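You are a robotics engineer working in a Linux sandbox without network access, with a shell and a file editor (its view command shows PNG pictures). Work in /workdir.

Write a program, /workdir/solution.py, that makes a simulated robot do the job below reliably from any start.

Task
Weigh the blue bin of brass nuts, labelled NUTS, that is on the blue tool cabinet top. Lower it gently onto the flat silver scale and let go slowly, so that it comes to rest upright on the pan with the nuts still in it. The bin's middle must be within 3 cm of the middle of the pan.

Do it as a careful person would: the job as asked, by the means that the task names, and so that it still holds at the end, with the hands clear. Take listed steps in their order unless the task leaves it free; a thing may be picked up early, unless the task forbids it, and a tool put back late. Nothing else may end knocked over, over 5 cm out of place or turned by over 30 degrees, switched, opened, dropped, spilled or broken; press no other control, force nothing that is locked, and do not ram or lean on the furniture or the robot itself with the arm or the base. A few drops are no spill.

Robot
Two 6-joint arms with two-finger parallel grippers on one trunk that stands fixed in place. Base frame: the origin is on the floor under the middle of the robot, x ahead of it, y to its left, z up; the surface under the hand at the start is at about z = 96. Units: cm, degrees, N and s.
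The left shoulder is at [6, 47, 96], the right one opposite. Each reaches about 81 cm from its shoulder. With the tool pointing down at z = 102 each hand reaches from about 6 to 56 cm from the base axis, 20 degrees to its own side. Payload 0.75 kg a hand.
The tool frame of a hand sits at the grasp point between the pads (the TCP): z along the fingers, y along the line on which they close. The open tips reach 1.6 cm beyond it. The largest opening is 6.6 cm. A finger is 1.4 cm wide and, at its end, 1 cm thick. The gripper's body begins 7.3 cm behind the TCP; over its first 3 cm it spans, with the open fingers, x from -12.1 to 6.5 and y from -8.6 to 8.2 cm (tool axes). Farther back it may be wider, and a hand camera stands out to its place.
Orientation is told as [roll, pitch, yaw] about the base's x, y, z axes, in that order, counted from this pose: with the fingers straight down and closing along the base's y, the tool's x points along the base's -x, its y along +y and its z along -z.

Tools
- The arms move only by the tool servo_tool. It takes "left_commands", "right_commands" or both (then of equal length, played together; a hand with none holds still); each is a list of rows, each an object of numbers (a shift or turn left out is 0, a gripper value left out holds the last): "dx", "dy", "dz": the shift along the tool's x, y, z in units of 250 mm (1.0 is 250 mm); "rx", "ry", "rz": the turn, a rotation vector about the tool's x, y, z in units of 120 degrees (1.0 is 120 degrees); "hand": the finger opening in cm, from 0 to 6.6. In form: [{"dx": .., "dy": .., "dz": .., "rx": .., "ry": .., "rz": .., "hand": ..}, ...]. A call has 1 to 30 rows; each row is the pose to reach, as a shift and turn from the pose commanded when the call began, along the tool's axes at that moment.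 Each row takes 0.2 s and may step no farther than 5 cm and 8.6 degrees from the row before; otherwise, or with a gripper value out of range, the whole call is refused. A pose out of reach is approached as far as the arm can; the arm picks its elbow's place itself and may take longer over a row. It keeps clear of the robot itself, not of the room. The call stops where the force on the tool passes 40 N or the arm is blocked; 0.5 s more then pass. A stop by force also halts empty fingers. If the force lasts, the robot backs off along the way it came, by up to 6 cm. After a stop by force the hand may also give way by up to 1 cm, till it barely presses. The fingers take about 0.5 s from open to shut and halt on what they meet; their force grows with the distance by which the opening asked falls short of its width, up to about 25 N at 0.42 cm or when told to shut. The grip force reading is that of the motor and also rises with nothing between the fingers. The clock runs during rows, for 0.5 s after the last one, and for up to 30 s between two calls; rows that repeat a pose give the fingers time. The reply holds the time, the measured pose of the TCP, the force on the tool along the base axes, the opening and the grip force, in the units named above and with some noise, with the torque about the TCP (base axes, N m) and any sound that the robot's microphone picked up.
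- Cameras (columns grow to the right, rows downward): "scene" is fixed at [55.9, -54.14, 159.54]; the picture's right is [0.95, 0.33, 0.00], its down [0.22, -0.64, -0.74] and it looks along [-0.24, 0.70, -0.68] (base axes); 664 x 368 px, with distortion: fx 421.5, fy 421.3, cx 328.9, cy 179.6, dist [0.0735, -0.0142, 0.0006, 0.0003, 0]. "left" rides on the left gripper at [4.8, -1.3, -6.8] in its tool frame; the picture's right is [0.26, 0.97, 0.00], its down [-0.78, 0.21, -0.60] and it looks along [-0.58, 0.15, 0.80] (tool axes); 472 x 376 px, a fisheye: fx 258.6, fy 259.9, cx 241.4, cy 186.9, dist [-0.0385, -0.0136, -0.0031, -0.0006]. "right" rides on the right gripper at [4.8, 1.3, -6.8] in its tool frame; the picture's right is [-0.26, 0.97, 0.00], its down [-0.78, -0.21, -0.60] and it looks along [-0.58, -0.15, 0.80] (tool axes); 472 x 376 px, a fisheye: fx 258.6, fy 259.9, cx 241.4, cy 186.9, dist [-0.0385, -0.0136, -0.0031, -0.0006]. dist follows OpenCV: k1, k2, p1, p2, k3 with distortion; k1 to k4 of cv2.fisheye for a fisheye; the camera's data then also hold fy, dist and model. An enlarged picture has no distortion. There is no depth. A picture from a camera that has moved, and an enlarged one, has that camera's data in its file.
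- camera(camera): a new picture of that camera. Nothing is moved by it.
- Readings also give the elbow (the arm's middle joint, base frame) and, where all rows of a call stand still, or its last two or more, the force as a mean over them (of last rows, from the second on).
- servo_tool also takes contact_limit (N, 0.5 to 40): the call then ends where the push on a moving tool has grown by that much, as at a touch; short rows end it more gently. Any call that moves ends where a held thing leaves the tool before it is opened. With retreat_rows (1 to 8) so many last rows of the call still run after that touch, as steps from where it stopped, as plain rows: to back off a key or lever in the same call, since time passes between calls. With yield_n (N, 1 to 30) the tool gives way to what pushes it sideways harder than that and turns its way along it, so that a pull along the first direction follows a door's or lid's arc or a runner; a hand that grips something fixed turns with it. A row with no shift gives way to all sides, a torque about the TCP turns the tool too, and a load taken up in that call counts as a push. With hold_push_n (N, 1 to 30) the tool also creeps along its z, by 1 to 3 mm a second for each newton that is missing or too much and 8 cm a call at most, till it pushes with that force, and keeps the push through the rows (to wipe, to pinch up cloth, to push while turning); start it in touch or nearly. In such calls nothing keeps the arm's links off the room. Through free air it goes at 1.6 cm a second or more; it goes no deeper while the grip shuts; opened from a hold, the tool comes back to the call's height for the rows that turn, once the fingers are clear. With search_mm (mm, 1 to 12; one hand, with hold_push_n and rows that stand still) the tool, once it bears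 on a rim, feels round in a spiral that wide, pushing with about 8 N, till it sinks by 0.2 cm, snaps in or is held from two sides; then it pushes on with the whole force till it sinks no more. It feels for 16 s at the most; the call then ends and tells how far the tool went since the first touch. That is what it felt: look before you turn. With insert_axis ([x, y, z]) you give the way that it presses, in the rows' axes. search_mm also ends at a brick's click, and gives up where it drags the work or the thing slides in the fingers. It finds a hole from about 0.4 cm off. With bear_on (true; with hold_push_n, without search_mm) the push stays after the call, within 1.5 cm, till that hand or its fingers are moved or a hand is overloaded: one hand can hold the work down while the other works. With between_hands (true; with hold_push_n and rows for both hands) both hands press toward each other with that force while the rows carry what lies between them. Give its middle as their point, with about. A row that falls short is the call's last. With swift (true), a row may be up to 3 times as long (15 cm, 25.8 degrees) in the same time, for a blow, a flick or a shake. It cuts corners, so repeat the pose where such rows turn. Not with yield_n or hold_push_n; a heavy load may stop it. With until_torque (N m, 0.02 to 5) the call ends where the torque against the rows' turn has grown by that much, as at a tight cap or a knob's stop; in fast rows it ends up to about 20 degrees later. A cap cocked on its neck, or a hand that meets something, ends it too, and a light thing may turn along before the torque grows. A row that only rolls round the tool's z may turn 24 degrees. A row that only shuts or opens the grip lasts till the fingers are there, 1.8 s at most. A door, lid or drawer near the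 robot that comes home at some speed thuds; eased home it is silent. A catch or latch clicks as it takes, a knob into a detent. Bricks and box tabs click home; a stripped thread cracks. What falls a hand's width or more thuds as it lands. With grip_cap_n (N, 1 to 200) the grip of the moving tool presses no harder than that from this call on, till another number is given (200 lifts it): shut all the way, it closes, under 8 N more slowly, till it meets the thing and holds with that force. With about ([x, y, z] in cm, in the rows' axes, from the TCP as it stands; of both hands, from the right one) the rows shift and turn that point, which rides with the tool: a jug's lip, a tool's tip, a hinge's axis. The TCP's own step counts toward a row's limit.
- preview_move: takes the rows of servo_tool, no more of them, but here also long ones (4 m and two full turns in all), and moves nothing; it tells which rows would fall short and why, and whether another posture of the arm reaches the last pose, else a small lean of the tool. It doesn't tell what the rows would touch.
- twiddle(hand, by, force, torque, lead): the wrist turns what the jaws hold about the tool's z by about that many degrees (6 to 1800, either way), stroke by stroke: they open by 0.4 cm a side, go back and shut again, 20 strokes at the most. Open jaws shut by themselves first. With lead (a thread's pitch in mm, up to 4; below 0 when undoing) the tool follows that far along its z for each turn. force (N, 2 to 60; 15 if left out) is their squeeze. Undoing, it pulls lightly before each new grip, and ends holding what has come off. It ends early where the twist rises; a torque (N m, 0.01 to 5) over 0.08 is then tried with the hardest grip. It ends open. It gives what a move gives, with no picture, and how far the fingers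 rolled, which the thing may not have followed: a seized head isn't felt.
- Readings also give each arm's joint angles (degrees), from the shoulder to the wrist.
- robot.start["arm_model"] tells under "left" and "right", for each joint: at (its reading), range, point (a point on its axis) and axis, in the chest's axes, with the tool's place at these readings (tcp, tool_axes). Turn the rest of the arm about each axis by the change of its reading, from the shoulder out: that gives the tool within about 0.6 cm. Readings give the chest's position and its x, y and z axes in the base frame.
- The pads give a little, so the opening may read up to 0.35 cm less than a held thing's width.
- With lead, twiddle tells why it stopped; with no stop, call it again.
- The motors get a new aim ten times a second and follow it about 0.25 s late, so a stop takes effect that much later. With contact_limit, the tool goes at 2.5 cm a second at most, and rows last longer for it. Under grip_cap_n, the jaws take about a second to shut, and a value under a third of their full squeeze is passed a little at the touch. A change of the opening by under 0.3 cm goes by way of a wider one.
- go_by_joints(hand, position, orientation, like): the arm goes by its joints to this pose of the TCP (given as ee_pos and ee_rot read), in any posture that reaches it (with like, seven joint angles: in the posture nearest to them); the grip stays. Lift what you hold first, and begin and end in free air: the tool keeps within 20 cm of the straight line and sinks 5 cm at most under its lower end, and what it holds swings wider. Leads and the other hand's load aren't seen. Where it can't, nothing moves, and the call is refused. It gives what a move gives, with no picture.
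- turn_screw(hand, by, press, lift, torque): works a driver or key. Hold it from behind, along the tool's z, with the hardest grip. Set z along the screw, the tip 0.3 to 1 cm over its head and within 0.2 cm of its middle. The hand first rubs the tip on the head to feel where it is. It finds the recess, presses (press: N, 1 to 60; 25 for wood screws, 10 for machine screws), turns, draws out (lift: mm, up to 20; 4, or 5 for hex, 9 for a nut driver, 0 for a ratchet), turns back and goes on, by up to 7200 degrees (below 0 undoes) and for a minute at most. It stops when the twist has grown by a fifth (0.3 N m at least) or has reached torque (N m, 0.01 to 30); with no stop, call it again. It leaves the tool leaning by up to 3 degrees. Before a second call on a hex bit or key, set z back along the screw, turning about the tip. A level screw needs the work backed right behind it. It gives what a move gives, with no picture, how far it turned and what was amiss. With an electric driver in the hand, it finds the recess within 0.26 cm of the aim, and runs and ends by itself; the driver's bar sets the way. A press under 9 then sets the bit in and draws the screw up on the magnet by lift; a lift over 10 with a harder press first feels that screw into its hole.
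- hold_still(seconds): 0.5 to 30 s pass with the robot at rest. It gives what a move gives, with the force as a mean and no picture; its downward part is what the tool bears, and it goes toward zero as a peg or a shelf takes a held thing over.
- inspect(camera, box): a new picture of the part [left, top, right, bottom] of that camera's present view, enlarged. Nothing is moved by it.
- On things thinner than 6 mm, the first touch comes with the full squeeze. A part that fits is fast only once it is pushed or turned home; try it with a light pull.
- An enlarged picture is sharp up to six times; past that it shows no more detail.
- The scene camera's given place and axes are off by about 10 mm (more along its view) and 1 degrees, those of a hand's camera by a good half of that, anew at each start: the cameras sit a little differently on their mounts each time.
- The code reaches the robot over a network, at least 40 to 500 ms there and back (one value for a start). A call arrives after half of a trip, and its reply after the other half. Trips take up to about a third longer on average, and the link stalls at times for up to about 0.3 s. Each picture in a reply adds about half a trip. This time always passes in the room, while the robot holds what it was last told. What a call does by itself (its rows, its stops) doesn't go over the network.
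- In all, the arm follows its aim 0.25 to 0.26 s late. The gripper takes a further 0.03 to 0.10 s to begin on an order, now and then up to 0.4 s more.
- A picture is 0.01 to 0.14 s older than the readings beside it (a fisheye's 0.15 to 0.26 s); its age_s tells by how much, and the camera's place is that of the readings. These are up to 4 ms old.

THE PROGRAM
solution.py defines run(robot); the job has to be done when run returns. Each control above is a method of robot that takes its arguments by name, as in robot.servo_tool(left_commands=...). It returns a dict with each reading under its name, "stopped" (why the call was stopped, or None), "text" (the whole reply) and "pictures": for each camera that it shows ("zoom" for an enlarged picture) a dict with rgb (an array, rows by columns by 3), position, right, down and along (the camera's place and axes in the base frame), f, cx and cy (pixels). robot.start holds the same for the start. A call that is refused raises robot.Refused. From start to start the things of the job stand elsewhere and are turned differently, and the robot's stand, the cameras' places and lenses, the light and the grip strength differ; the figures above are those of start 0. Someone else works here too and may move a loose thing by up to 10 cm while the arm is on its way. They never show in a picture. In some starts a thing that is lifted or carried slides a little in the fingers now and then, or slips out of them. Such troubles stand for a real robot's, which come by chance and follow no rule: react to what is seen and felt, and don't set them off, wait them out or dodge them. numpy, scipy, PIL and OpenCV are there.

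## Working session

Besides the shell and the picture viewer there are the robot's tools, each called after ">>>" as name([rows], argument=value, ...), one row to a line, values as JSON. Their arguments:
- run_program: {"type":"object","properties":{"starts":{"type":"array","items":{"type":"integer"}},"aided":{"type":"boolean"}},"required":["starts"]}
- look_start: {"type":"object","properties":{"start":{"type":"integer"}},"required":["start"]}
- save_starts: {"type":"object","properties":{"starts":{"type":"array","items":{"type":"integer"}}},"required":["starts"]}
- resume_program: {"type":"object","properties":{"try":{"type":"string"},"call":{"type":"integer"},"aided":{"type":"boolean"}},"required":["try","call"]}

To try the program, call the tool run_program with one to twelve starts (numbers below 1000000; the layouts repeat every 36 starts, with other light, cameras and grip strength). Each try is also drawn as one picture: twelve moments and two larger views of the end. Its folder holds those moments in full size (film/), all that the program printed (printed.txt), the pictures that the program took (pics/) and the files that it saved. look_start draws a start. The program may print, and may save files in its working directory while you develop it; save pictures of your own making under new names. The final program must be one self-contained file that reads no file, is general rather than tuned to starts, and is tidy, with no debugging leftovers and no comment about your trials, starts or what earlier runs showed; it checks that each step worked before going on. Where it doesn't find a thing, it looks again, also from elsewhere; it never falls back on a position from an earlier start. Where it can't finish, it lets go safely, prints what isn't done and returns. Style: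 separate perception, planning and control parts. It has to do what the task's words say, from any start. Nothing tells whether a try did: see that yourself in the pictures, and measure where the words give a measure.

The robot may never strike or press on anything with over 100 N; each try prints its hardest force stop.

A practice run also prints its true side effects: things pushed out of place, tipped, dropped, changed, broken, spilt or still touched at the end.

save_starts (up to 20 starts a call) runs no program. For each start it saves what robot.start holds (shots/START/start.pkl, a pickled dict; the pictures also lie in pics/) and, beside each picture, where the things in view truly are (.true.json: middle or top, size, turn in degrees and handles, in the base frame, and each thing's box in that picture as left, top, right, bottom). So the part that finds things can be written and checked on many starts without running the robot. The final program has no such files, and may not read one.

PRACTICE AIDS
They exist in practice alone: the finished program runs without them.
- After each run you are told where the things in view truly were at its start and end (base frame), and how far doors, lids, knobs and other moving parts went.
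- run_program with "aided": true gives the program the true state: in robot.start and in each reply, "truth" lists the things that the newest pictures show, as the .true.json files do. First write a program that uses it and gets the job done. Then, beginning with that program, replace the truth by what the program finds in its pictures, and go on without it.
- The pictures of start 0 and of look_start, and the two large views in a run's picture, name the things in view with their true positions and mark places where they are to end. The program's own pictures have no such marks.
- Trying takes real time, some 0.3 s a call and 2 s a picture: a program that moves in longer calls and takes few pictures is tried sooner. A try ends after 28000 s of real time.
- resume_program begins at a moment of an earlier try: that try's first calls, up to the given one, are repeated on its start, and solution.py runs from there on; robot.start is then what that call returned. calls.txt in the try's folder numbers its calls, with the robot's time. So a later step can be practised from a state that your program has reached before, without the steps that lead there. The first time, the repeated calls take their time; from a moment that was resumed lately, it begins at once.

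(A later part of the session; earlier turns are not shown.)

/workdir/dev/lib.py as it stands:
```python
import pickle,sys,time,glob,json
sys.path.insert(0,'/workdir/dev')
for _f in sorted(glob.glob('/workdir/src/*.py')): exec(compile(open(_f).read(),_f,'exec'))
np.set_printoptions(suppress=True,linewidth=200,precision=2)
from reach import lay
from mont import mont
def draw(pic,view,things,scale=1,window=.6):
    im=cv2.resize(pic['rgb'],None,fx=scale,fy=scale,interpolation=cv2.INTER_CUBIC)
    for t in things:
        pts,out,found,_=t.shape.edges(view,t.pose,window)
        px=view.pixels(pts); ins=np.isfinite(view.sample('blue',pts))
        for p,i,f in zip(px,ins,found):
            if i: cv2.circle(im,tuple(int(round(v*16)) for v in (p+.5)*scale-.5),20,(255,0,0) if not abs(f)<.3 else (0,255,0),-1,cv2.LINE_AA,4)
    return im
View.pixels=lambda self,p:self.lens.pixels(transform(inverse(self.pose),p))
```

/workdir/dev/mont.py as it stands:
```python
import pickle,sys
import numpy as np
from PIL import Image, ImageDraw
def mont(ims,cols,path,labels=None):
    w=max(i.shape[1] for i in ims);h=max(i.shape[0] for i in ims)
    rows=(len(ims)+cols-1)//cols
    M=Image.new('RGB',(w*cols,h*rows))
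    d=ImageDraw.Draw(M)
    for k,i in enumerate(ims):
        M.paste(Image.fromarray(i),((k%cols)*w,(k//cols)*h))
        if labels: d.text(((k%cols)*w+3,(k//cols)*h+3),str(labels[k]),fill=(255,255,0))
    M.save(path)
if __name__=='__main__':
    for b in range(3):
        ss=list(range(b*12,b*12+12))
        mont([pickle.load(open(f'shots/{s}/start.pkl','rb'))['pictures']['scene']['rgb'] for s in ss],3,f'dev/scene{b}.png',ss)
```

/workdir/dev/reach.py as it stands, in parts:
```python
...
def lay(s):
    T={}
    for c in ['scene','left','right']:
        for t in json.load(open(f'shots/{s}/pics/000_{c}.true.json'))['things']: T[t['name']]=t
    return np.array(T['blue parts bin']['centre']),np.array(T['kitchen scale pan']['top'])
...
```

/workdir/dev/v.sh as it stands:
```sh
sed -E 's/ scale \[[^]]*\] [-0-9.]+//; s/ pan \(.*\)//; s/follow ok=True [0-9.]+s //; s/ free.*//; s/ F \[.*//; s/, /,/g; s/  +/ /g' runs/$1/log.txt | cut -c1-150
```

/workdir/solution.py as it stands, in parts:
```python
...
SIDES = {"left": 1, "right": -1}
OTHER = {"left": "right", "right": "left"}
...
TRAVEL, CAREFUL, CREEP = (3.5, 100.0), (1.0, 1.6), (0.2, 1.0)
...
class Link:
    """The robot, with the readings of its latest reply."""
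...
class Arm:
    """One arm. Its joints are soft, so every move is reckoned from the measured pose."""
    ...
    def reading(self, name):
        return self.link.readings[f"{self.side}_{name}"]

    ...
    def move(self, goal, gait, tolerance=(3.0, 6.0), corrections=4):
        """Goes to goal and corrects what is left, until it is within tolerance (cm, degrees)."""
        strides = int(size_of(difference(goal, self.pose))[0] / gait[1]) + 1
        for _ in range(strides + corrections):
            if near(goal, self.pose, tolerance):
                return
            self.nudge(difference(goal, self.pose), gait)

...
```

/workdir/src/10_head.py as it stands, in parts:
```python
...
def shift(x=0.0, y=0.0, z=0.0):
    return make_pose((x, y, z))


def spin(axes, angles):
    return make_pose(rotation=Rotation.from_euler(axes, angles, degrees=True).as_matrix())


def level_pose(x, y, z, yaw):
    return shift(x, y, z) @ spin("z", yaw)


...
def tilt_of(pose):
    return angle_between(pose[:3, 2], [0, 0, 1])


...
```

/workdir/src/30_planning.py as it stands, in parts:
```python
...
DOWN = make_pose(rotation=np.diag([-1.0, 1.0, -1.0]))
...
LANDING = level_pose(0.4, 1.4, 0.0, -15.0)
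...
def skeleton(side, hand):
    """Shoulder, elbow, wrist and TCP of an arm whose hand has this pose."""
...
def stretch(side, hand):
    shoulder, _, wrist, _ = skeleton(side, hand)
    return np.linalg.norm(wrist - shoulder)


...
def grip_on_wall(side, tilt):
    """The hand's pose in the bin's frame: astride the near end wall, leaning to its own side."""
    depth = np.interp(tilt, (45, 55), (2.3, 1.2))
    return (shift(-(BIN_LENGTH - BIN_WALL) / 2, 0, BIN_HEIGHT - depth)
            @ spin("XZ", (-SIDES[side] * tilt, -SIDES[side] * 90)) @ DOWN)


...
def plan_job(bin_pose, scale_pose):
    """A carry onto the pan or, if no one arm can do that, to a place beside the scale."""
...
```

```bash
cd /workdir && sed -E 's/ scale \[[^]]*\] [-0-9.]+//; s/ pan \(.*\)//; s/follow ok=True [0-9.]+s //; s/ free.*//; s/, /,/g; s/  +/ /g; s/stopped in row/STOP/; s/\(right hand.*measured one//' runs/017_start222/log.txt | sed -E 's/T \(\[([^]]*)\][^)]*\)/T \1/' | cut -c1-190 | head -130
```

```text
== survey
 12.7 r n28 [33.06,-35.79,125.0] [0.0,-18.8,89.7] w 6.59 0.1 T 39.4,15.9,100.4 lag [ 0.2 0.4 -0.1 -0.8 0. 0.3] F [-13.1,-0.6,-19.0]
 16.7 l n17 [15.53,-2.74,122.9] [0.1,-46.1,-29.8] w 6.59 0.1 T 39.4,15.9,100.4 lag [ 0.2 -0.2 -0.2 -0.1 0. -0.3] F [2.8,25.4,-19.8]
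#0 survey ok=True 2.4s bin [40.22 15.41 96. ] [-0. -0. -0.5] sup [0.52 0.83 1. ] [1. 0.96 1. ] ERR [ 0.01 0.07 -0. ] -0.5 0.0
== survey
 23.9 l n12 [13.92,18.02,132.88] [1.2,-38.8,-50.8] w 6.59 0.0 T 39.4,15.9,100.4 lag [ 0.4 0.5 0.7 -0.8 0.7 -0.2] F [-1.3,-2.3,-9.8]
#1 survey ok=True 2.7s bin [40.21 15.34 96. ] [ 0. -0. -0.2] sup [0.47 0.66 1. ] [0.96 0.96 1. ] ERR [-0. -0.01 -0. ] -0.2 0.0
== grasp right tilt 48 goal [ 43. -15.86 97.8 ] [ -0. 0. -15.]
 32.8 r n26 [29.02,15.69,109.84] [-0.4,-46.9,90.3] w 6.59 0.1 T 39.4,15.9,100.4 lag [-0.2 0.1 -0.2 0.3 0.3 0.1] F [-13.5,-28.7,-12.0]
#2 bin [40.2 16.06 96.5 ] [ 5.4 0.3 -0.2] sup [0.4 0.81] [0.81 0.68] ERR [0.01 0.31 0.48] -0.2 5.4
!! grasp: the bin has been moved
== let_go
== withdraw
 35.0 r n4 [28.73,15.46,111.43] [-0.4,-47.1,90.7] w 6.59 0.1 T 39.4,15.9,100.4 lag [-0.1 0. -0.4 0.1 0.3 -0.3] F [-10.7,-22.0,-9.0]
 36.3 r n4 [28.8,15.29,109.87] [0.8,-45.0,89.4] w 6.59 0.0 T 39.4,15.9,100.4 lag [-0.4 -0.4 2.4 2.1 -0.5 0. ] F [15.4,29.6,9.6]
 37.7 r n4 [28.5,14.76,111.96] [0.2,-45.9,89.7] w 6.59 0.0 T 39.4,15.9,100.4 lag [-0.3 -0.4 1.5 1.7 -0.3 0.2] F [-4.3,-7.4,-7.9]
 38.9 r n3 [28.28,14.5,112.45] [0.5,-46.0,89.5] w 6.59 0.0 T 39.4,15.9,100.4 lag [-0.3 -0.6 2. 1.9 -0.6 0.2] F [-2.4,-5.5,-9.3]
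 40.1 r n3 [28.12,14.12,113.2] [0.3,-46.1,89.7] w 6.59 0.1 T 39.4,15.9,100.4 lag [-0.3 -0.6 2.2 2.1 -0.7 0.2] F [1.4,2.9,-5.3]
 41.2 r n3 [27.94,13.76,113.93] [0.1,-46.5,89.8] w 6.59 0.0 T 39.4,15.9,100.4 lag [-0.2 -0.6 2.2 2. -0.8 0.3] F [14.3,30.4,13.3]
 42.2 r n2 [27.74,13.28,115.44] [-0.9,-47.2,91.1] w 6.59 0.0 T 39.4,15.9,100.4 lag [-0. -0.3 1.2 1.5 -0.2 -0.2] F [-6.3,-10.3,-9.9]
== survey
 47.6 r n24 [33.16,-36.12,126.14] [-0.3,-20.6,90.0] w 6.59 0.2 T 39.4,15.9,100.4 lag [ 0.1 0.4 -0.1 -1.1 -0. 0. ] F [-9.4,0.2,-12.8]
#3 survey ok=True 3.1s bin [40.21 15.33 96. ] [ 0. 0. -0.2] sup [0.48 0.64 1. ] [0.85 1. 1. ] ERR [ 0. -0.01 -0. ] -0.2 0.0
== grasp right tilt 48 goal [ 43. -15.86 97.8 ] [ -0. 0. -15.]
 57.2 r n26 [28.86,15.55,110.11] [-0.3,-46.8,89.8] w 6.59 0.0 T 39.4,15.9,100.4 lag [-0.1 0.2 -0.3 0.1 0.2 0.2] F [-13.1,-30.0,-12.5]
#4 bin [40.29 15.77 96.18] [ 4.3 -0.5 0.4] sup [0.37 0.86] [0.66 0.72] ERR [0.04 0.1 0.16] 0.5 4.3
 59.6 r n4 [28.94,16.01,105.89] [1.0,-44.7,89.2] w 6.59 0.1 T 39.4,15.9,100.4 ['stops so far: 1,the hardest at 40 N','STOP 4 ']
!! grasp: the right arm was stopped (STOP 4 )
== let_go
== withdraw
 61.0 r n4 [28.89,15.96,108.08] [0.7,-45.2,89.5] w 6.59 0.0 T 39.4,15.9,100.4 ['stops so far: 1,the hardest at 40 N'] lag [ 0.1 0.1 -0.6 -0.5 0.2 -0.1] F [-14.6,-29.2,-11.5]
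 62.4 r n4 [28.69,15.58,109.42] [0.8,-45.2,89.4] w 6.59 0.2 T 39.4,15.9,100.4 ['stops so far: 1,the hardest at 40 N'] lag [ 0.1 0.1 -0.6 -0.7 0.2 -0.1] F [-11.7,-25.7,-10.0]
 63.8 r n4 [28.56,15.37,109.24] [1.3,-44.4,89.1] w 6.59 0.0 T 39.4,15.9,100.4 ['stops so far: 1,the hardest at 40 N'] lag [-0.1 -0.3 0.7 -0.1 -0.1 -0.2] F [7.4,15.4,4.3]
 64.9 r n3 [28.35,15.03,109.13] [1.9,-43.3,88.7] w 6.59 0.0 T 39.4,15.9,100.4 ['stops so far: 1,the hardest at 40 N'] lag [-0. -0.5 1.9 1.1 -0.6 -0.2] F [1.5,3.3,-5.4]
 66.1 r n3 [28.32,14.71,110.06] [1.6,-43.5,88.7] w 6.59 0.0 T 39.4,15.9,100.4 ['stops so far: 1,the hardest at 40 N'] lag [-0.1 -0.5 2.1 1.5 -0.7 -0.1] F [14.1,31.1,10.6]
 67.3 r n3 [28.22,14.43,110.95] [1.2,-44.1,89.1] w 6.59 0.1 T 39.4,15.9,100.4 ['stops so far: 1,the hardest at 40 N'] lag [-0.1 -0.5 2. 1.5 -0.6 -0.2] F [-2.0,0.0,-7.9]
 68.3 r n2 [28.19,14.34,111.36] [1.0,-44.5,89.2] w 6.59 0.0 T 39.4,15.9,100.4 ['stops so far: 1,the hardest at 40 N'] lag [-0.2 -0.5 2.1 1.5 -0.6 -0.1] F [13.4,28.6,9.8]
== survey
 73.8 r n25 [32.89,-36.55,126.78] [-0.7,-21.1,90.1] w 6.59 0.0 T 39.4,15.9,100.4 ['stops so far: 1,the hardest at 40 N'] lag [ 0.2 0.6 0.2 -1.6 0.1 0.3] F [-12.2,0.7,-17.0]
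#5 survey ok=True 2.7s bin [40.22 15.33 96. ] [ 0. -0. -0.2] sup [0.49 0.64 1. ] [0.92 1. 1. ] ERR [ 0.01 -0.01 0. ] -0.2 0.0
== grasp right tilt 48 goal [ 43. -15.86 97.8 ] [ -0. 0. -15.]
 82.8 r n26 [28.92,15.68,110.64] [-0.4,-47.2,90.3] w 6.59 0.2 T 39.4,15.9,100.4 ['stops so far: 1,the hardest at 40 N'] lag [-0.2 0.1 -0.7 -0.8 0.2 0.1] F [4.2,6.6,7.6]
 84.2 r n2 [28.8,15.91,107.52] [1.2,-45.7,88.9] w 6.59 0.1 T 39.4,15.9,100.4 ['stops so far: 2,the hardest at 40 N','STOP 2 ']
!! grasp: the right arm was stopped (STOP 2 )
== let_go
== withdraw
 85.6 r n4 [28.75,15.84,109.53] [0.9,-46.0,89.1] w 6.59 0.1 T 39.4,15.9,100.4 ['stops so far: 2,the hardest at 40 N'] lag [ 0.1 0.1 -0.4 -0.3 0.2 0. ] F [-12.5,-27.0,-11.0]
 86.9 r n4 [28.64,15.61,109.33] [1.5,-45.1,88.7] w 6.59 0.1 T 39.4,15.9,100.4 ['stops so far: 2,the hardest at 40 N'] lag [-0.1 -0.3 1. 0.5 -0.2 -0. ] F [9.2,21.3,6.8]
 88.3 r n4 [28.43,15.21,109.49] [2.1,-44.0,88.3] w 6.59 0.1 T 39.4,15.9,100.4 ['stops so far: 2,the hardest at 40 N'] lag [-0.2 -0.4 2.1 1.8 -0.7 -0. ] F [0.2,0.3,-6.9]
 89.5 r n3 [28.31,14.98,110.02] [1.9,-44.2,88.6] w 6.59 0.0 T 39.4,15.9,100.4 ['stops so far: 2,the hardest at 40 N'] lag [-0.2 -0.6 2.7 2.1 -0.7 -0.2] F [0.3,1.7,-8.2]
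 90.7 r n3 [28.1,14.52,111.61] [1.8,-45.2,88.2] w 6.59 0.1 T 39.4,15.9,100.4 ['stops so far: 2,the hardest at 40 N'] lag [-0.2 -0.6 2.2 1.6 -0.8 0.2] F [14.3,30.8,11.8]
 91.8 r n3 [27.97,14.19,112.42] [1.2,-45.7,88.6] w 6.59 0.0 T 39.4,15.9,100.4 ['stops so far: 2,the hardest at 40 N'] lag [-0.2 -0.5 2.1 1.4 -0.6 0.4] F [14.3,31.3,13.1]
 92.8 r n2 [27.82,13.97,112.73] [0.8,-45.7,89.4] w 6.59 0.1 T 39.4,15.9,100.4 ['stops so far: 2,the hardest at 40 N'] lag [-0.1 -0.5 2.1 1.4 -0.3 0. ] F [13.9,32.5,11.5]
== survey
 98.2 r n24 [32.74,-36.49,126.84] [-0.5,-20.9,90.4] w 6.59 0.1 T 39.4,15.9,100.4 ['stops so far: 2,the hardest at 40 N'] lag [ 0.4 0.5 0.2 -1.5 0.2 -0.1] F [-13.2,0.2,-18.6]
#6 survey ok=True 3.2s bin [40.22 15.33 96. ] [ 0. -0. -0.2] sup [0.48 0.63 1. ] [0.91 1. 1. ] ERR [ 0.01 -0.01 -0. ] -0.2 0.0
== grasp right tilt 48 goal [ 43. -15.86 97.8 ] [ -0. 0. -15.]
 107.6 r n26 [29.02,15.57,110.32] [-0.3,-47.0,89.9] w 6.59 0.2 T 39.4,15.9,100.4 ['stops so far: 2,the hardest at 40 N'] lag [-0.1 0.2 -0.4 -0.5 0.4 0.1] F [-13.1,-28.3,-11.2]
 109.1 r n2 [28.95,15.82,107.63] [1.4,-46.0,88.6] w 6.59 0.1 T 39.4,15.9,100.4 ['stops so far: 3,the hardest at 40 N','STOP 2 ']
!! grasp: the right arm was stopped (STOP 2 )
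== let_go
== withdraw
 110.4 r n4 [28.85,15.73,109.62] [1.3,-46.4,88.8] w 6.59 0.0 T 39.4,15.9,100.4 ['stops so far: 3,the hardest at 40 N'] lag [ 0.1 0.1 -0.4 -0.4 0.1 -0.1] F [-13.6,-29.0,-11.6]
 111.9 r n4 [28.73,15.47,109.34] [2.0,-45.2,88.3] w 6.59 0.0 T 39.4,15.9,100.4 ['stops so far: 3,the hardest at 40 N'] lag [-0. -0.2 1.1 0.7 -0.4 -0.2] F [-6.1,-12.6,-9.4]
 113.2 r n4 [28.58,15.17,109.34] [2.5,-44.3,88.0] w 6.59 0.0 T 39.4,15.9,100.4 ['stops so far: 3,the hardest at 40 N'] lag [-0.1 -0.4 2.4 1.8 -0.9 -0.3] F [5.3,12.0,-0.4]
 114.4 r n3 [28.48,14.74,110.66] [1.6,-44.9,88.4] w 6.59 0.2 T 39.4,15.9,100.4 ['stops so far: 3,the hardest at 40 N'] lag [-0.2 -0.4 2.2 1.7 -0.5 -0.1] F [14.9,32.8,11.5]
 115.6 r n3 [28.28,14.44,111.56] [1.6,-45.2,88.5] w 6.59 0.1 T 39.4,15.9,100.4 ['stops so far: 3,the hardest at 40 N'] lag [-0.2 -0.5 2.3 1.8 -0.6 -0.2] F [10.6,23.4,5.5]
 116.7 r n3 [28.12,14.17,112.63] [1.2,-45.9,88.9] w 6.59 0.1 T 39.4,15.9,100.4 ['stops so far: 3,the hardest at 40 N'] lag [-0.2 -0.5 2. 1.5 -0.4 -0.3] F [13.5,29.4,10.0]
 117.8 r n2 [28.03,13.93,112.84] [1.4,-45.8,88.4] w 6.59 0.1 T 39.4,15.9,100.4 ['stops so far: 3,the hardest at 40 N'] lag [-0.1 -0.5 2.1 1.7 -0.4 -0. ] F [14.3,29.8,11.4]
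== survey
 123.1 r n24 [32.84,-36.35,126.94] [-0.5,-21.1,90.4] w 6.59 0.0 T 39.4,15.9,100.4 ['stops so far: 3,the hardest at 40 N'] lag [ 0.3 0.5 0.1 -1.4 0.1 -0. ] F [-14.4,0.7,-20.7]
#7 survey ok=True 3.5s bin [40.22 15.33 96. ] [ 0. -0. -0.2] sup [0.49 0.64 1. ] [0.91 1. 1. ] ERR [ 0.01 -0.01 -0. ] -0.2 0.0
== grasp right tilt 48 goal [ 43. -15.86 97.8 ] [ -0. 0. -15.]
 133.0 r n26 [29.03,15.64,110.42] [-0.4,-46.7,89.8] w 6.59 0.1 T 39.4,15.9,100.4 ['stops so far: 3,the hardest at 40 N'] lag [-0.1 0.2 -0.5 -0.1 0.4 0.3] F [-12.3,-27.8,-12.3]
 134.5 r n2 [28.78,15.89,107.49] [1.6,-46.1,88.8] w 6.59 0.1 T 39.4,15.9,100.4 ['stops so far: 4,the hardest at 40 N','STOP 2 ']
!! grasp: the right arm was stopped (STOP 2 )
== let_go
== withdraw
 135.8 r n4 [28.66,15.71,109.51] [1.4,-46.5,89.0] w 6.59 0.1 T 39.4,15.9,100.4 ['stops so far: 4,the hardest at 40 N'] lag [ 0.1 0.2 -0.4 -0.4 0.1 -0.1] F [-14.4,-29.7,-12.5]
 137.2 r n4 [28.48,15.35,110.43] [1.6,-46.2,88.8] w 6.59 0.1 T 39.4,15.9,100.4 ['stops so far: 4,the hardest at 40 N'] lag [ 0.1 0. -0.1 -0.2 0. -0. ] F [-5.1,-10.7,-4.6]
 138.4 r n3 [28.37,15.15,110.1] [2.2,-45.3,88.4] w 6.59 0.1 T 39.4,15.9,100.4 ['stops so far: 4,the hardest at 40 N'] lag [-0.1 -0.3 1.4 0.6 -0.4 -0. ] F [0.6,1.1,-3.6]
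 139.6 r n3 [28.22,14.86,110.47] [2.4,-44.8,88.3] w 6.59 0.1 T 39.4,15.9,100.4 ['stops so far: 4,the hardest at 40 N'] lag [-0.1 -0.5 2.1 1.4 -0.7 -0.1] F [14.8,32.4,12.4]
 140.9 r n3 [28.12,14.49,111.55] [2.1,-45.2,88.2] w 6.59 0.1 T 39.4,15.9,100.4 ['stops so far: 4,the hardest at 40 N'] lag [-0.2 -0.5 2. 1.5 -0.7 0.2] F [1.1,1.1,-5.9]
 142.3 r n3 [27.95,14.18,112.26] [1.7,-45.7,88.6] w 6.59 0.0 T 39.4,15.9,100.4 ['stops so far: 4,the hardest at 40 N'] lag [-0.1 -0.5 2.1 1.4 -0.6 0.2] F [-2.0,-2.1,-8.1]
 143.2 r n2 [27.8,13.95,113.13] [1.5,-46.1,88.9] w 6.59 0.0 T 39.4,15.9,100.4 ['stops so far: 4,the hardest at 40 N'] lag [-0.1 -0.4 1.6 1.3 -0.5 0.1] F [-4.4,-7.7,-11.2]
== survey
 148.8 r n24 [32.69,-36.44,126.41] [-0.4,-20.9,90.3] w 6.59 0.1 T 39.4,15.9,100.4 ['stops so far: 4,the hardest at 40 N'] lag [ 0.5 0.6 0.2 -1.6 -0. 0.2] F [-13.1,0.1,-19.3]
#8 survey ok=True 3.2s bin [40.22 15.32 96. ] [ 0. -0. -0.2] sup [0.49 0.63 1. ] [0.85 1. 1. ] ERR [ 0.01 -0.02 -0. ] -0.2 0.0
== grasp right tilt 48 goal [ 43. -15.86 97.8 ] [ -0. 0. -15.]
 158.2 r n26 [29.18,15.49,110.37] [-0.9,-46.9,90.4] w 6.59 0.0 T 39.4,15.9,100.4 ['stops so far: 4,the hardest at 40 N'] lag [-0.1 0.3 -0.5 -0.5 0.5 0.2] F [-13.3,-28.2,-13.0]
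 159.6 r n2 [28.88,15.83,107.56] [1.8,-45.9,88.2] w 6.59 0.0 T 39.4,15.9,100.4 ['stops so far: 5,the hardest at 40 N','STOP 2 ']
!! grasp: the right arm was stopped (STOP 2 )
== let_go
== withdraw
 161.1 r n4 [28.8,15.79,109.56] [1.6,-46.2,88.5] w 6.59 0.0 T 39.4,15.9,100.4 ['stops so far: 5,the hardest at 40 N'] lag [ 0.1 0. -0.4 -0.3 0.1 -0.2] F [-13.2,-26.5,-10.4]
 162.4 r n4 [28.62,15.42,109.8] [2.1,-45.4,88.1] w 6.59 0.1 T 39.4,15.9,100.4 ['stops so far: 5,the hardest at 40 N'] lag [ 0. -0.1 0.6 0.4 -0.2 -0.2] F [-8.4,-16.9,-10.4]
 163.8 r n4 [28.48,15.15,109.76] [2.7,-44.4,87.6] w 6.59 0.0 T 39.4,15.9,100.4 ['stops so far: 5,the hardest at 40 N'] lag [-0.1 -0.4 1.9 1.5 -0.7 -0.1] F [-3.0,-6.3,-9.2]
 165.0 r n3 [28.51,14.89,110.54] [2.4,-45.0,87.8] w 6.59 0.1 T 39.4,15.9,100.4 ['stops so far: 5,the hardest at 40 N'] lag [-0.3 -0.6 2.2 1.4 -0.7 -0.1] F [12.6,26.4,7.4]
 166.2 r n3 [28.29,14.47,111.28] [2.4,-44.7,87.9] w 6.59 0.0 T 39.4,15.9,100.4 ['stops so far: 5,the hardest at 40 N'] lag [-0.3 -0.5 2.5 2.1 -0.9 -0.2] F [1.1,3.2,-6.2]
 167.4 r n3 [28.21,14.09,112.55] [1.5,-45.8,88.2] w 6.59 0.1 T 39.4,15.9,100.4 ['stops so far: 5,the hardest at 40 N'] lag [-0.4 -0.4 2.1 1.5 -0.4 0.1] F [12.2,26.6,8.1]
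 168.4 r n2 [28.12,13.98,112.61] [1.9,-45.5,87.8] w 6.59 0.1 T 39.4,15.9,100.4 ['stops so far: 5,the hardest at 40 N'] lag [-0.4 -0.5 2.4 1.9 -0.6 0.3] F [2.5,6.1,-6.2]
== survey
 173.8 r n24 [32.53,-36.46,127.03] [-0.5,-21.3,90.4] w 6.59 0.0 T 39.4,15.9,100.4 ['stops so far: 5,the hardest at 40 N'] lag [ 0.3 0.6 0.3 -1.4 0.1 0.3] F [-12.9,0.1,-19.8]
#9 survey ok=True 3.4s bin [40.21 15.33 96. ] [ 0. -0. -0.2] sup [0.49 0.62 1. ] [0.88 1. 1. ] ERR [ 0. -0.01 -0. ] -0.2 0.0
== grasp right tilt 48 goal [ 43. -15.86 97.8 ] [ -0. 0. -15.]
 183.4 r n26 [28.99,15.57,110.39] [-0.5,-46.8,90.4] w 6.59 0.1 T 39.4,15.9,100.4 ['stops so far: 5,the hardest at 40 N'] lag [-0.1 0.2 -0.4 -0.2 0.3 0.1] F [-12.4,-27.3,-12.2]
 184.9 r n2 [28.86,15.88,107.54] [1.3,-46.2,88.7] w 6.59 0.0 T 39.4,15.9,100.4 ['stops so far: 6,the hardest at 40 N','STOP 2 ']
!! grasp: the right arm was stopped (STOP 2 )
== let_go
== withdraw
 186.3 r n4 [28.78,15.77,109.53] [1.1,-46.5,88.8] w 6.59 0.0 T 39.4,15.9,100.4 ['stops so far: 6,the hardest at 40 N'] lag [ 0.1 0.1 -0.4 -0.3 0.1 0. ] F [-13.6,-28.4,-12.5]
 187.7 r n4 [28.58,15.36,110.79] [1.1,-46.5,88.9] w 6.59 0.0 T 39.4,15.9,100.4 ['stops so far: 6,the hardest at 40 N'] lag [ 0.1 0.1 -0.3 -0.4 0.2 -0. ] F [-11.9,-25.1,-11.2]
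 188.8 r n3 [28.46,15.13,110.61] [1.7,-45.6,88.4] w 6.59 0.0 T 39.4,15.9,100.4 ['stops so far: 6,the hardest at 40 N'] lag [-0.1 -0.3 0.9 0.4 -0.2 0. ] F [9.2,19.7,8.4]
 190.0 r n3 [28.31,14.89,110.27] [2.4,-44.5,88.0] w 6.59 0.1 T 39.4,15.9,100.4 ['stops so far: 6,the hardest at 40 N'] lag [-0.1 -0.5 2.3 1.7 -0.8 -0.1] F [5.8,15.0,-0.2]
 191.2 r n3 [28.2,14.51,111.53] [1.6,-45.2,88.5] w 6.59 0.0 T 39.4,15.9,100.4 ['stops so far: 6,the hardest at 40 N'] lag [-0.2 -0.5 2.1 1.6 -0.5 -0. ] F [15.2,29.5,10.3]
 192.4 r n3 [28.13,14.27,112.37] [1.3,-45.8,88.4] w 6.59 0.1 T 39.4,15.9,100.4 ['stops so far: 6,the hardest at 40 N'] lag [-0.2 -0.5 2.1 1.5 -0.4 0.3] F [14.2,28.3,11.6]
 193.4 r n2 [28.0,14.04,112.74] [1.4,-45.7,88.6] w 6.59 0.0 T 39.4,15.9,100.4 ['stops so far: 6,the hardest at 40 N'] lag [-0.2 -0.5 2.2 1.8 -0.5 0.2] F [-0.8,-1.7,-8.2]
== survey
 198.8 r n24 [32.73,-36.46,126.86] [-0.4,-21.4,90.3] w 6.59 0.0 T 39.4,15.9,100.4 ['stops so far: 6,the hardest at 40 N'] lag [ 0.4 0.6 0.2 -1.6 0. 0.2] F [-11.0,-0.1,-17.6]
#10 survey ok=True 3.1s bin [40.22 15.32 96. ] [ 0. -0. -0.2] sup [0.49 0.62 1. ] [0.85 1. 1. ] ERR [ 0.01 -0.02 -0. ] -0.2 0.0
== grasp right tilt 48 goal [ 43. -15.86 97.8 ] [ -0. 0. -15.]
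 208.2 r n26 [29.04,15.59,110.43] [-0.6,-46.7,90.2] w 6.59 0.0 T 39.4,15.9,100.4 ['stops so far: 6,the hardest at 40 N'] lag [-0.1 0.2 -0.5 -0.3 0.3 0.3] F [-13.2,-26.3,-10.6]
 209.6 r n2 [28.79,15.74,107.52] [1.5,-46.0,89.1] w 6.59 0.1 T 39.4,15.9,100.4 ['stops so far: 7,the hardest at 40 N','STOP 2 ']
!! grasp: the right arm was stopped (STOP 2 )
== let_go
== withdraw
 211.0 r n4 [28.71,15.65,109.59] [1.3,-46.4,89.2] w 6.59 0.1 T 39.4,15.9,100.4 ['stops so far: 7,the hardest at 40 N'] lag [ 0.1 0.1 -0.5 -0.4 0.1 0. ] F [-14.0,-28.1,-12.3]
 212.5 r n4 [28.47,15.23,110.81] [1.4,-46.3,89.2] w 6.59 0.0 T 39.4,15.9,100.4 ['stops so far: 7,the hardest at 40 N'] lag [ 0.1 0. -0.4 -0.4 0.1 -0. ] F [-13.2,-27.0,-12.6]
 213.6 r n3 [28.38,15.07,110.13] [2.1,-45.1,88.7] w 6.59 0.1 T 39.4,15.9,100.4 ['stops so far: 7,the hardest at 40 N'] lag [-0. -0.4 1.4 0.6 -0.4 -0. ] F [11.6,24.3,9.2]
 214.8 r n3 [28.18,14.65,110.82] [2.5,-44.5,88.4] w 6.59 0.2 T 39.4,15.9,100.4 ['stops so far: 7,the hardest at 40 N'] lag [-0. -0.4 1.8 1.5 -0.8 -0. ] F [-2.6,-5.9,-9.9]
```

```bash
cd /workdir && cat dev/t_plan.py | head -40; cat > dev/fric.py <<'E'
import re,glob,sys,numpy as np,importlib.util
sys.path.insert(0,'/workdir/old'); import solution_v3 as S
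rows=[]
for f in sorted(glob.glob('runs/01[0-7]_*/log.txt')):
    data=[]
    for l in open(f):
        m=re.match(r'\s+[\d.]+ ([lr]) n\d+ (\[[^]]*\]) (\[[^]]*\]) w ([\d.]+).* F (\[[^]]*\])',l)
        if not m: continue
        side={'l':'left','r':'right'}[m[1]]; p=eval(m[2]); r=eval(m[3]); F=np.array(eval(m[5]))
        pose=S.shift(*p)@S.spin('xyz',r)@S.DOWN
        sh,el,wr,_=S.skeleton(side,pose); d=np.linalg.norm(wr-sh); h=np.sqrt(max(30.3**2-d*d/4,1))
        data.append((d,h,np.linalg.norm(F),abs(F@(wr-sh)/d)*h/100,float(m[4])))
    a=np.array(data)
    if not len(a): continue
    out=[]
    for lo,hi in ((0,50),(50,54),(54,56),(56,57),(57,58),(58,59),(59,62)):
        k=(a[:,0]>=lo)&(a[:,0]<hi)
        out.append('%4.0f'%a[k,2].max() if k.any() else '   -')
    print(f[5:-8].ljust(14),' '.join(out),' tau %.2f'%np.percentile(a[:,3],95))
E
python dev/fric.py
```

```text
exec(open('/workdir/dev/lib.py').read())
for s in range(int(sys.argv[1]),36,2):
    st=pickle.load(open(f'shots/{s}/start.pkl','rb')); t=time.time()
    V={c:View(c,p) for c,p in st['pictures'].items()}
    H={c:shift(*st[c+'_ee_pos'])@spin('xyz',st[c+'_ee_rot'])@DOWN for c in SIDES}
    sc=Scout(V['scene'].pose[:3,3],{c:inverse(H[c])@V[c].pose for c in SIDES})
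    b,pan=lay(s); B,S=level_pose(*b[:2],96,0),level_pose(*pan[:2],97.8,0)
    carry=plan_job(B,S); T=np.array([B[:3,3],S[:3,3]]); L=sc.plan(T,carry)
    out=f'{s:2d} bin {b[:2].round()} pan {pan[:2].round()} cam {sc.scene_eye.round()} {carry.side[0]}'
    for side in (OTHER[carry.side],carry.side):
        h=L.poses[side]; cam=h@sc.mounts[side]; eye=cam[:3,3]
        fr=[np.mean(clear_margin(side,transform(inverse(cam),t_+BOX))>0.03) for t_ in T]
        e=Rotation.from_matrix((h@DOWN)[:3,:3]).as_euler('xyz',degrees=True)
        out+=f' | {eye.round()} z{h[2,3]:.0f} p{e[1]:.0f} y{e[2]:.0f} fr {np.round(fr,1)} tri {angle_between(eye-T,sc.scene_eye-T).round()} r {np.linalg.norm(eye-T,axis=1).round()} sh {np.array([shaded(t_+BOX,sc.scene_eye,body(side,h)) for t_ in T]).round(1)}'
        if side!=carry.side: out+=f' room {cdist(body(side,h),carry.sweep()).min():.0f}'
    print(out.replace('. ',' ').replace('.]',']').replace('  ',' '),f'{time.time()-t:.1f}s',flush=True)
012_start17      19   23   25   16   28   31   26  tau 3.35
012_start26      26   17   22    -   31    -    -  tau 3.49
012_start30      23   25   22   32   36   35   36  tau 4.02
012_start35      21   24   24   26   25    -    -  tau 3.57
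012_start7       23   29   31   33   35   38   34  tau 3.71
012_start9       21   23   26   28   32   32   34  tau 3.32
013_start10      20   24   28   29   31    -   30  tau 3.20
013_start11      21   25   28   32   35   38   33  tau 3.77
013_start12      19   24   26   22   30   32   31  tau 3.49
013_start15      21   25   26   31   32    -   34  tau 3.82
013_start16      20   24   27    -   31   33   30  tau 3.44
013_start18      22   27   30   32    -   30   36  tau 3.66
013_start19      22   23   30   29   28   33   30  tau 3.65
013_start20      19   23   26    -   31   28   31  tau 3.38
013_start21      23   26   29   32   36   37   37  tau 3.94
013_start23      20   22   27   28   30   27   32  tau 3.43
013_start25      20   24   29   27   13   25   32  tau 3.62
013_start6       23   26   29   27   34   37   34  tau 4.01
014_start36      22   25   27   25   24   31   32  tau 3.83
014_start37      21   23   27   26   22   29   30  tau 3.48
014_start38      22   25   25   27   29    -    -  tau 3.79
014_start39      33   17    -   20   23    -    -  tau 3.36
014_start40      19   24   26   28   26   29   30  tau 3.58
014_start41      23   27   27   27   27   33   34  tau 3.85
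014_start51      23   24   29   28   30   29    -  tau 3.84
014_start54      23   26   32   27   30    -   35  tau 3.53
014_start62      28   19    -    -   32   28    -  tau 3.70
015_start100     23   26   29   24   27   29    -  tau 3.58
015_start72      23   26   27   26    -    -   29  tau 3.87
015_start73      21   25   28   25   27    -    -  tau 3.65
015_start74      23   28   32   36   33   34   32  tau 3.71
015_start79      22   25   26   27   25    -    -  tau 3.53
015_start81      21   26   29   28   23   33    -  tau 3.56
015_start83      21   25   28   29   34   32   36  tau 3.76
015_start85      22   26   29   31   35   36   34  tau 3.81
015_start86      23   25   26    -   23   27    -  tau 3.62
015_start90      24   26   29   33   34   31   31  tau 3.80
017_start222     23   27   31   33   37   39   40  tau 3.88
```

```bash
cd /workdir && cat dev/lib.py | head -30; cat > dev/t_str.py <<'E'
exec(open('/workdir/dev/lib.py').read())
for s in range(36):
    b,pan=lay(s); B,S=level_pose(*b[:2],96,0),level_pose(*pan[:2],97.8,0)
    G=S@LANDING
    c=plan_job(B,S)
    def st(side,t):
        g=grip_on_wall(side,t)
        return np.array([stretch(side,p@g) for p in (B,shift(z=3.8)@B,shift(z=7)@B,shift(z=2)@G,shift(z=7)@G)])
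    t=tilt_of(c.grip@DOWN)
    print(f'{s:2d} bin {b[:2].round()} pan {pan[:2].round()} {c.side[0]} {t:.0f}', st(c.side,t).round(1), ' t45', st(c.side,45).round(1)[[1,3]], ' t54', st(c.side,54).round(1)[[1,3]])
E
python dev/t_str.py
```

```text
import pickle,sys,time,glob,json
sys.path.insert(0,'/workdir/dev')
for _f in sorted(glob.glob('/workdir/src/*.py')): exec(compile(open(_f).read(),_f,'exec'))
np.set_printoptions(suppress=True,linewidth=200,precision=2)
from reach import lay
from mont import mont
def draw(pic,view,things,scale=1,window=.6):
    im=cv2.resize(pic['rgb'],None,fx=scale,fy=scale,interpolation=cv2.INTER_CUBIC)
    for t in things:
        pts,out,found,_=t.shape.edges(view,t.pose,window)
        px=view.pixels(pts); ins=np.isfinite(view.sample('blue',pts))
        for p,i,f in zip(px,ins,found):
            if i: cv2.circle(im,tuple(int(round(v*16)) for v in (p+.5)*scale-.5),20,(255,0,0) if not abs(f)<.3 else (0,255,0),-1,cv2.LINE_AA,4)
    return im
View.pixels=lambda self,p:self.lens.pixels(transform(inverse(self.pose),p))
 0 bin [39. 18.] pan [ 42. -14.] l 45 [33.  35.5 37.8 57.4 59.7]  t45 [35.5 57.4]  t54 [33.8 55.6]
 1 bin [40. 30.] pan [42. -6.] l 24 [34.3 37.1 39.6 56.4 59.1]  t45 [33.  51.1]  t54 [31.8 49.4]
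 2 bin [40. 14.] pan [ 42. -17.] r 45 [56.3 57.8 59.2 38.3 41.7]  t45 [57.8 38.3]  t54 [55.6 36.1]
 3 bin [44. 32.] pan [42. 13.] l 15 [38.1 40.7 43.1 46.5 49.8]  t45 [35.8 40.8]  t54 [34.9 39.6]
 4 bin [49. 16.] pan [52. -7.] l 45 [41.2 43.2 45.1 58.3 60.6]  t45 [43.2 58.3]  t54 [41.6 56.9]
 5 bin [42. 14.] pan [ 42. -14.] l 45 [37.5 39.7 41.8 57.  59.3]  t45 [39.7 57. ]  t54 [37.9 55.2]
 6 bin [39. 16.] pan [ 42. -17.] l 45 [34.5 36.9 39.1 59.2 61.4]  t45 [36.9 59.2]  t54 [35.1 57.4]
 7 bin [45. 13.] pan [ 42. -21.] r 48 [56.5 58.  59.4 35.6 39.2]  t45 [58.7 36.3]  t54 [56.5 34.2]
 8 bin [46. -5.] pan [ 47. -28.] r 18 [52.6 54.5 56.3 44.4 47.9]  t45 [46.9 37.3]  t54 [44.9 35.5]
 9 bin [44.  5.] pan [ 42. -31.] r 36 [52.9 54.7 56.3 35.5 39.4]  t45 [52.  33.1]  t54 [49.8 31.4]
10 bin [45. -1.] pan [ 47. -21.] r 24 [52.8 54.7 56.4 45.8 49.1]  t45 [48.5 39.6]  t54 [46.5 37.6]
11 bin [49. 26.] pan [ 47. -12.] l 45 [37.9 40.1 42.1 58.2 60.4]  t45 [40.1 58.2]  t54 [38.9 56.5]
12 bin [40. 18.] pan [ 42. -13.] l 45 [33.8 36.2 38.5 56.7 59. ]  t45 [36.2 56.7]  t54 [34.5 54.9]
13 bin [50. 20.] pan [ 52. -10.] l 51 [39.8 41.8 43.7 59.1 61.3]  t45 [42.7 60.1]  t54 [41.3 58.7]
14 bin [43. 39.] pan [42.  3.] l 15 [36.1 38.9 41.4 52.6 55.6]  t45 [35.5 45.7]  t54 [35.  44.2]
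15 bin [46. 34.] pan [47. -2.] l 27 [37.6 40.2 42.5 55.9 58.5]  t45 [37.5 51.8]  t54 [36.7 50.4]
16 bin [54. 22.] pan [52. -7.] l 45 [42.9 44.9 46.7 58.4 60.7]  t45 [44.9 58.4]  t54 [43.6 57. ]
17 bin [42. 27.] pan [42. -6.] l 27 [36.1 38.7 41.1 56.2 58.8]  t45 [35.  51.6]  t54 [33.7 50. ]
18 bin [49.  6.] pan [ 47. -24.] r 45 [54.  55.6 57.1 38.4 41.8]  t45 [55.6 38.4]  t54 [53.6 36.5]
19 bin [40. 25.] pan [44. -3.] l 21 [36.9 39.6 42.  56.2 59. ]  t45 [34.2 50.5]  t54 [32.8 48.9]
20 bin [46. 20.] pan [ 47. -13.] l 45 [37.5 39.8 41.8 59.  61.2]  t45 [39.8 59. ]  t54 [38.3 57.4]
21 bin [49. 20.] pan [47. -5.] l 36 [41.8 44.  46.  55.8 58.3]  t45 [42.  53.7]  t54 [40.6 52.2]
22 bin [48. 17.] pan [47. -2.] l 24 [44.9 47.1 49.1 56.3 59. ]  t45 [42.1 51.7]  t54 [40.6 50.2]
23 bin [49. 22.] pan [52.  3.] l 27 [42.7 45.  47.1 56.1 58.7]  t45 [41.2 52.6]  t54 [39.9 51.4]
24 bin [49. 14.] pan [52. -7.] l 45 [41.8 43.8 45.7 58.  60.3]  t45 [43.8 58. ]  t54 [42.2 56.6]
25 bin [48. 20.] pan [47. -1.] l 21 [44.4 46.7 48.7 56.4 59.1]  t45 [41.2 51.1]  t54 [39.8 49.7]
26 bin [ 56. -47.] pan [ 47. -64.] r 15 [46.3 48.5 50.5 44.8 48.2]  t45 [47.3 44.4]  t54 [47.2 44.6]
27 bin [44. 32.] pan [42. 12.] l 15 [38.6 41.2 43.6 47.4 50.7]  t45 [36.4 41.5]  t54 [35.4 40.2]
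28 bin [48.  7.] pan [ 47. -24.] r 45 [54.2 55.8 57.3 38.6 41.9]  t45 [55.8 38.6]  t54 [53.7 36.6]
29 bin [53. 27.] pan [52.  4.] l 24 [44.6 46.8 48.9 56.2 58.9]  t45 [43.2 52.2]  t54 [42.2 51.1]
30 bin [48. 21.] pan [47. -4.] l 30 [41.8 44.1 46.2 56.2 58.8]  t45 [40.8 52.8]  t54 [39.4 51.3]
31 bin [50. 10.] pan [52. -8.] l 45 [44.8 46.7 48.4 58.7 60.9]  t45 [46.7 58.7]  t54 [45.  57.2]
32 bin [44.  1.] pan [ 42. -19.] r 27 [53.  54.8 56.5 43.2 46.6]  t45 [49.5 37.5]  t54 [47.4 35.3]
33 bin [41. 12.] pan [ 42. -18.] r 45 [54.2 55.7 57.2 38.2 41.6]  t45 [55.7 38.2]  t54 [53.5 36. ]
34 bin [45. 12.] pan [47. -6.] l 36 [42.2 44.3 46.3 56.3 58.8]  t45 [41.9 54.3]  t54 [40.1 52.7]
35 bin [47. 23.] pan [47.  6.] l 15 [43.5 45.8 48.  53.7 56.6]  t45 [39.5 47.7]  t54 [38.2 46.4]
```

```bash
cd /workdir && cat src/*.py > solution.py && cat >> solution.py <<'E'


def run(robot):
    link = Link(robot)
    arms = {s: Arm(link, s) for s in SIDES}
    for side in SIDES:
        k = SIDES[side]
        other = arms[OTHER[side]]
        other.move(shift(25, -k * 40, 125) @ DOWN, TRAVEL)
        arm = arms[side]
        def at(d):
            base = level_pose(42, 0, 105, 0) @ grip_on_wall(side, 45)
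            ys = np.linspace(-30, 30, 1201)
            y = min(ys, key=lambda y: abs(stretch(side, shift(y=y) @ base) - d))
            return shift(y=y) @ base
        arm.move(shift(z=6) @ at(48), TRAVEL)
        for name, gait in (("careful", CAREFUL), ("creep", (0.3, 1.6))):
            out = []
            for d in (54, 55.5, 57, 58, 59):
                stops, top = 0, 0
                for e in (-1.2, 0, -1.2, 0, -1.2):
                    try:
                        arm.move(at(d + e), gait, (0.5, 1.5), 1)
                    except Setback:
                        stops += 1
                    top = max(top, np.linalg.norm(arm.reading("force")))
                out.append(f"{d}:{top:.0f}" + "!" * stops)
            print(side, name, *out)
        arm.move(shift(25, k * 40, 125) @ DOWN, TRAVEL)
E
python -c "import ast;ast.parse(open('solution.py').read())"
```

```text
(no output)
```

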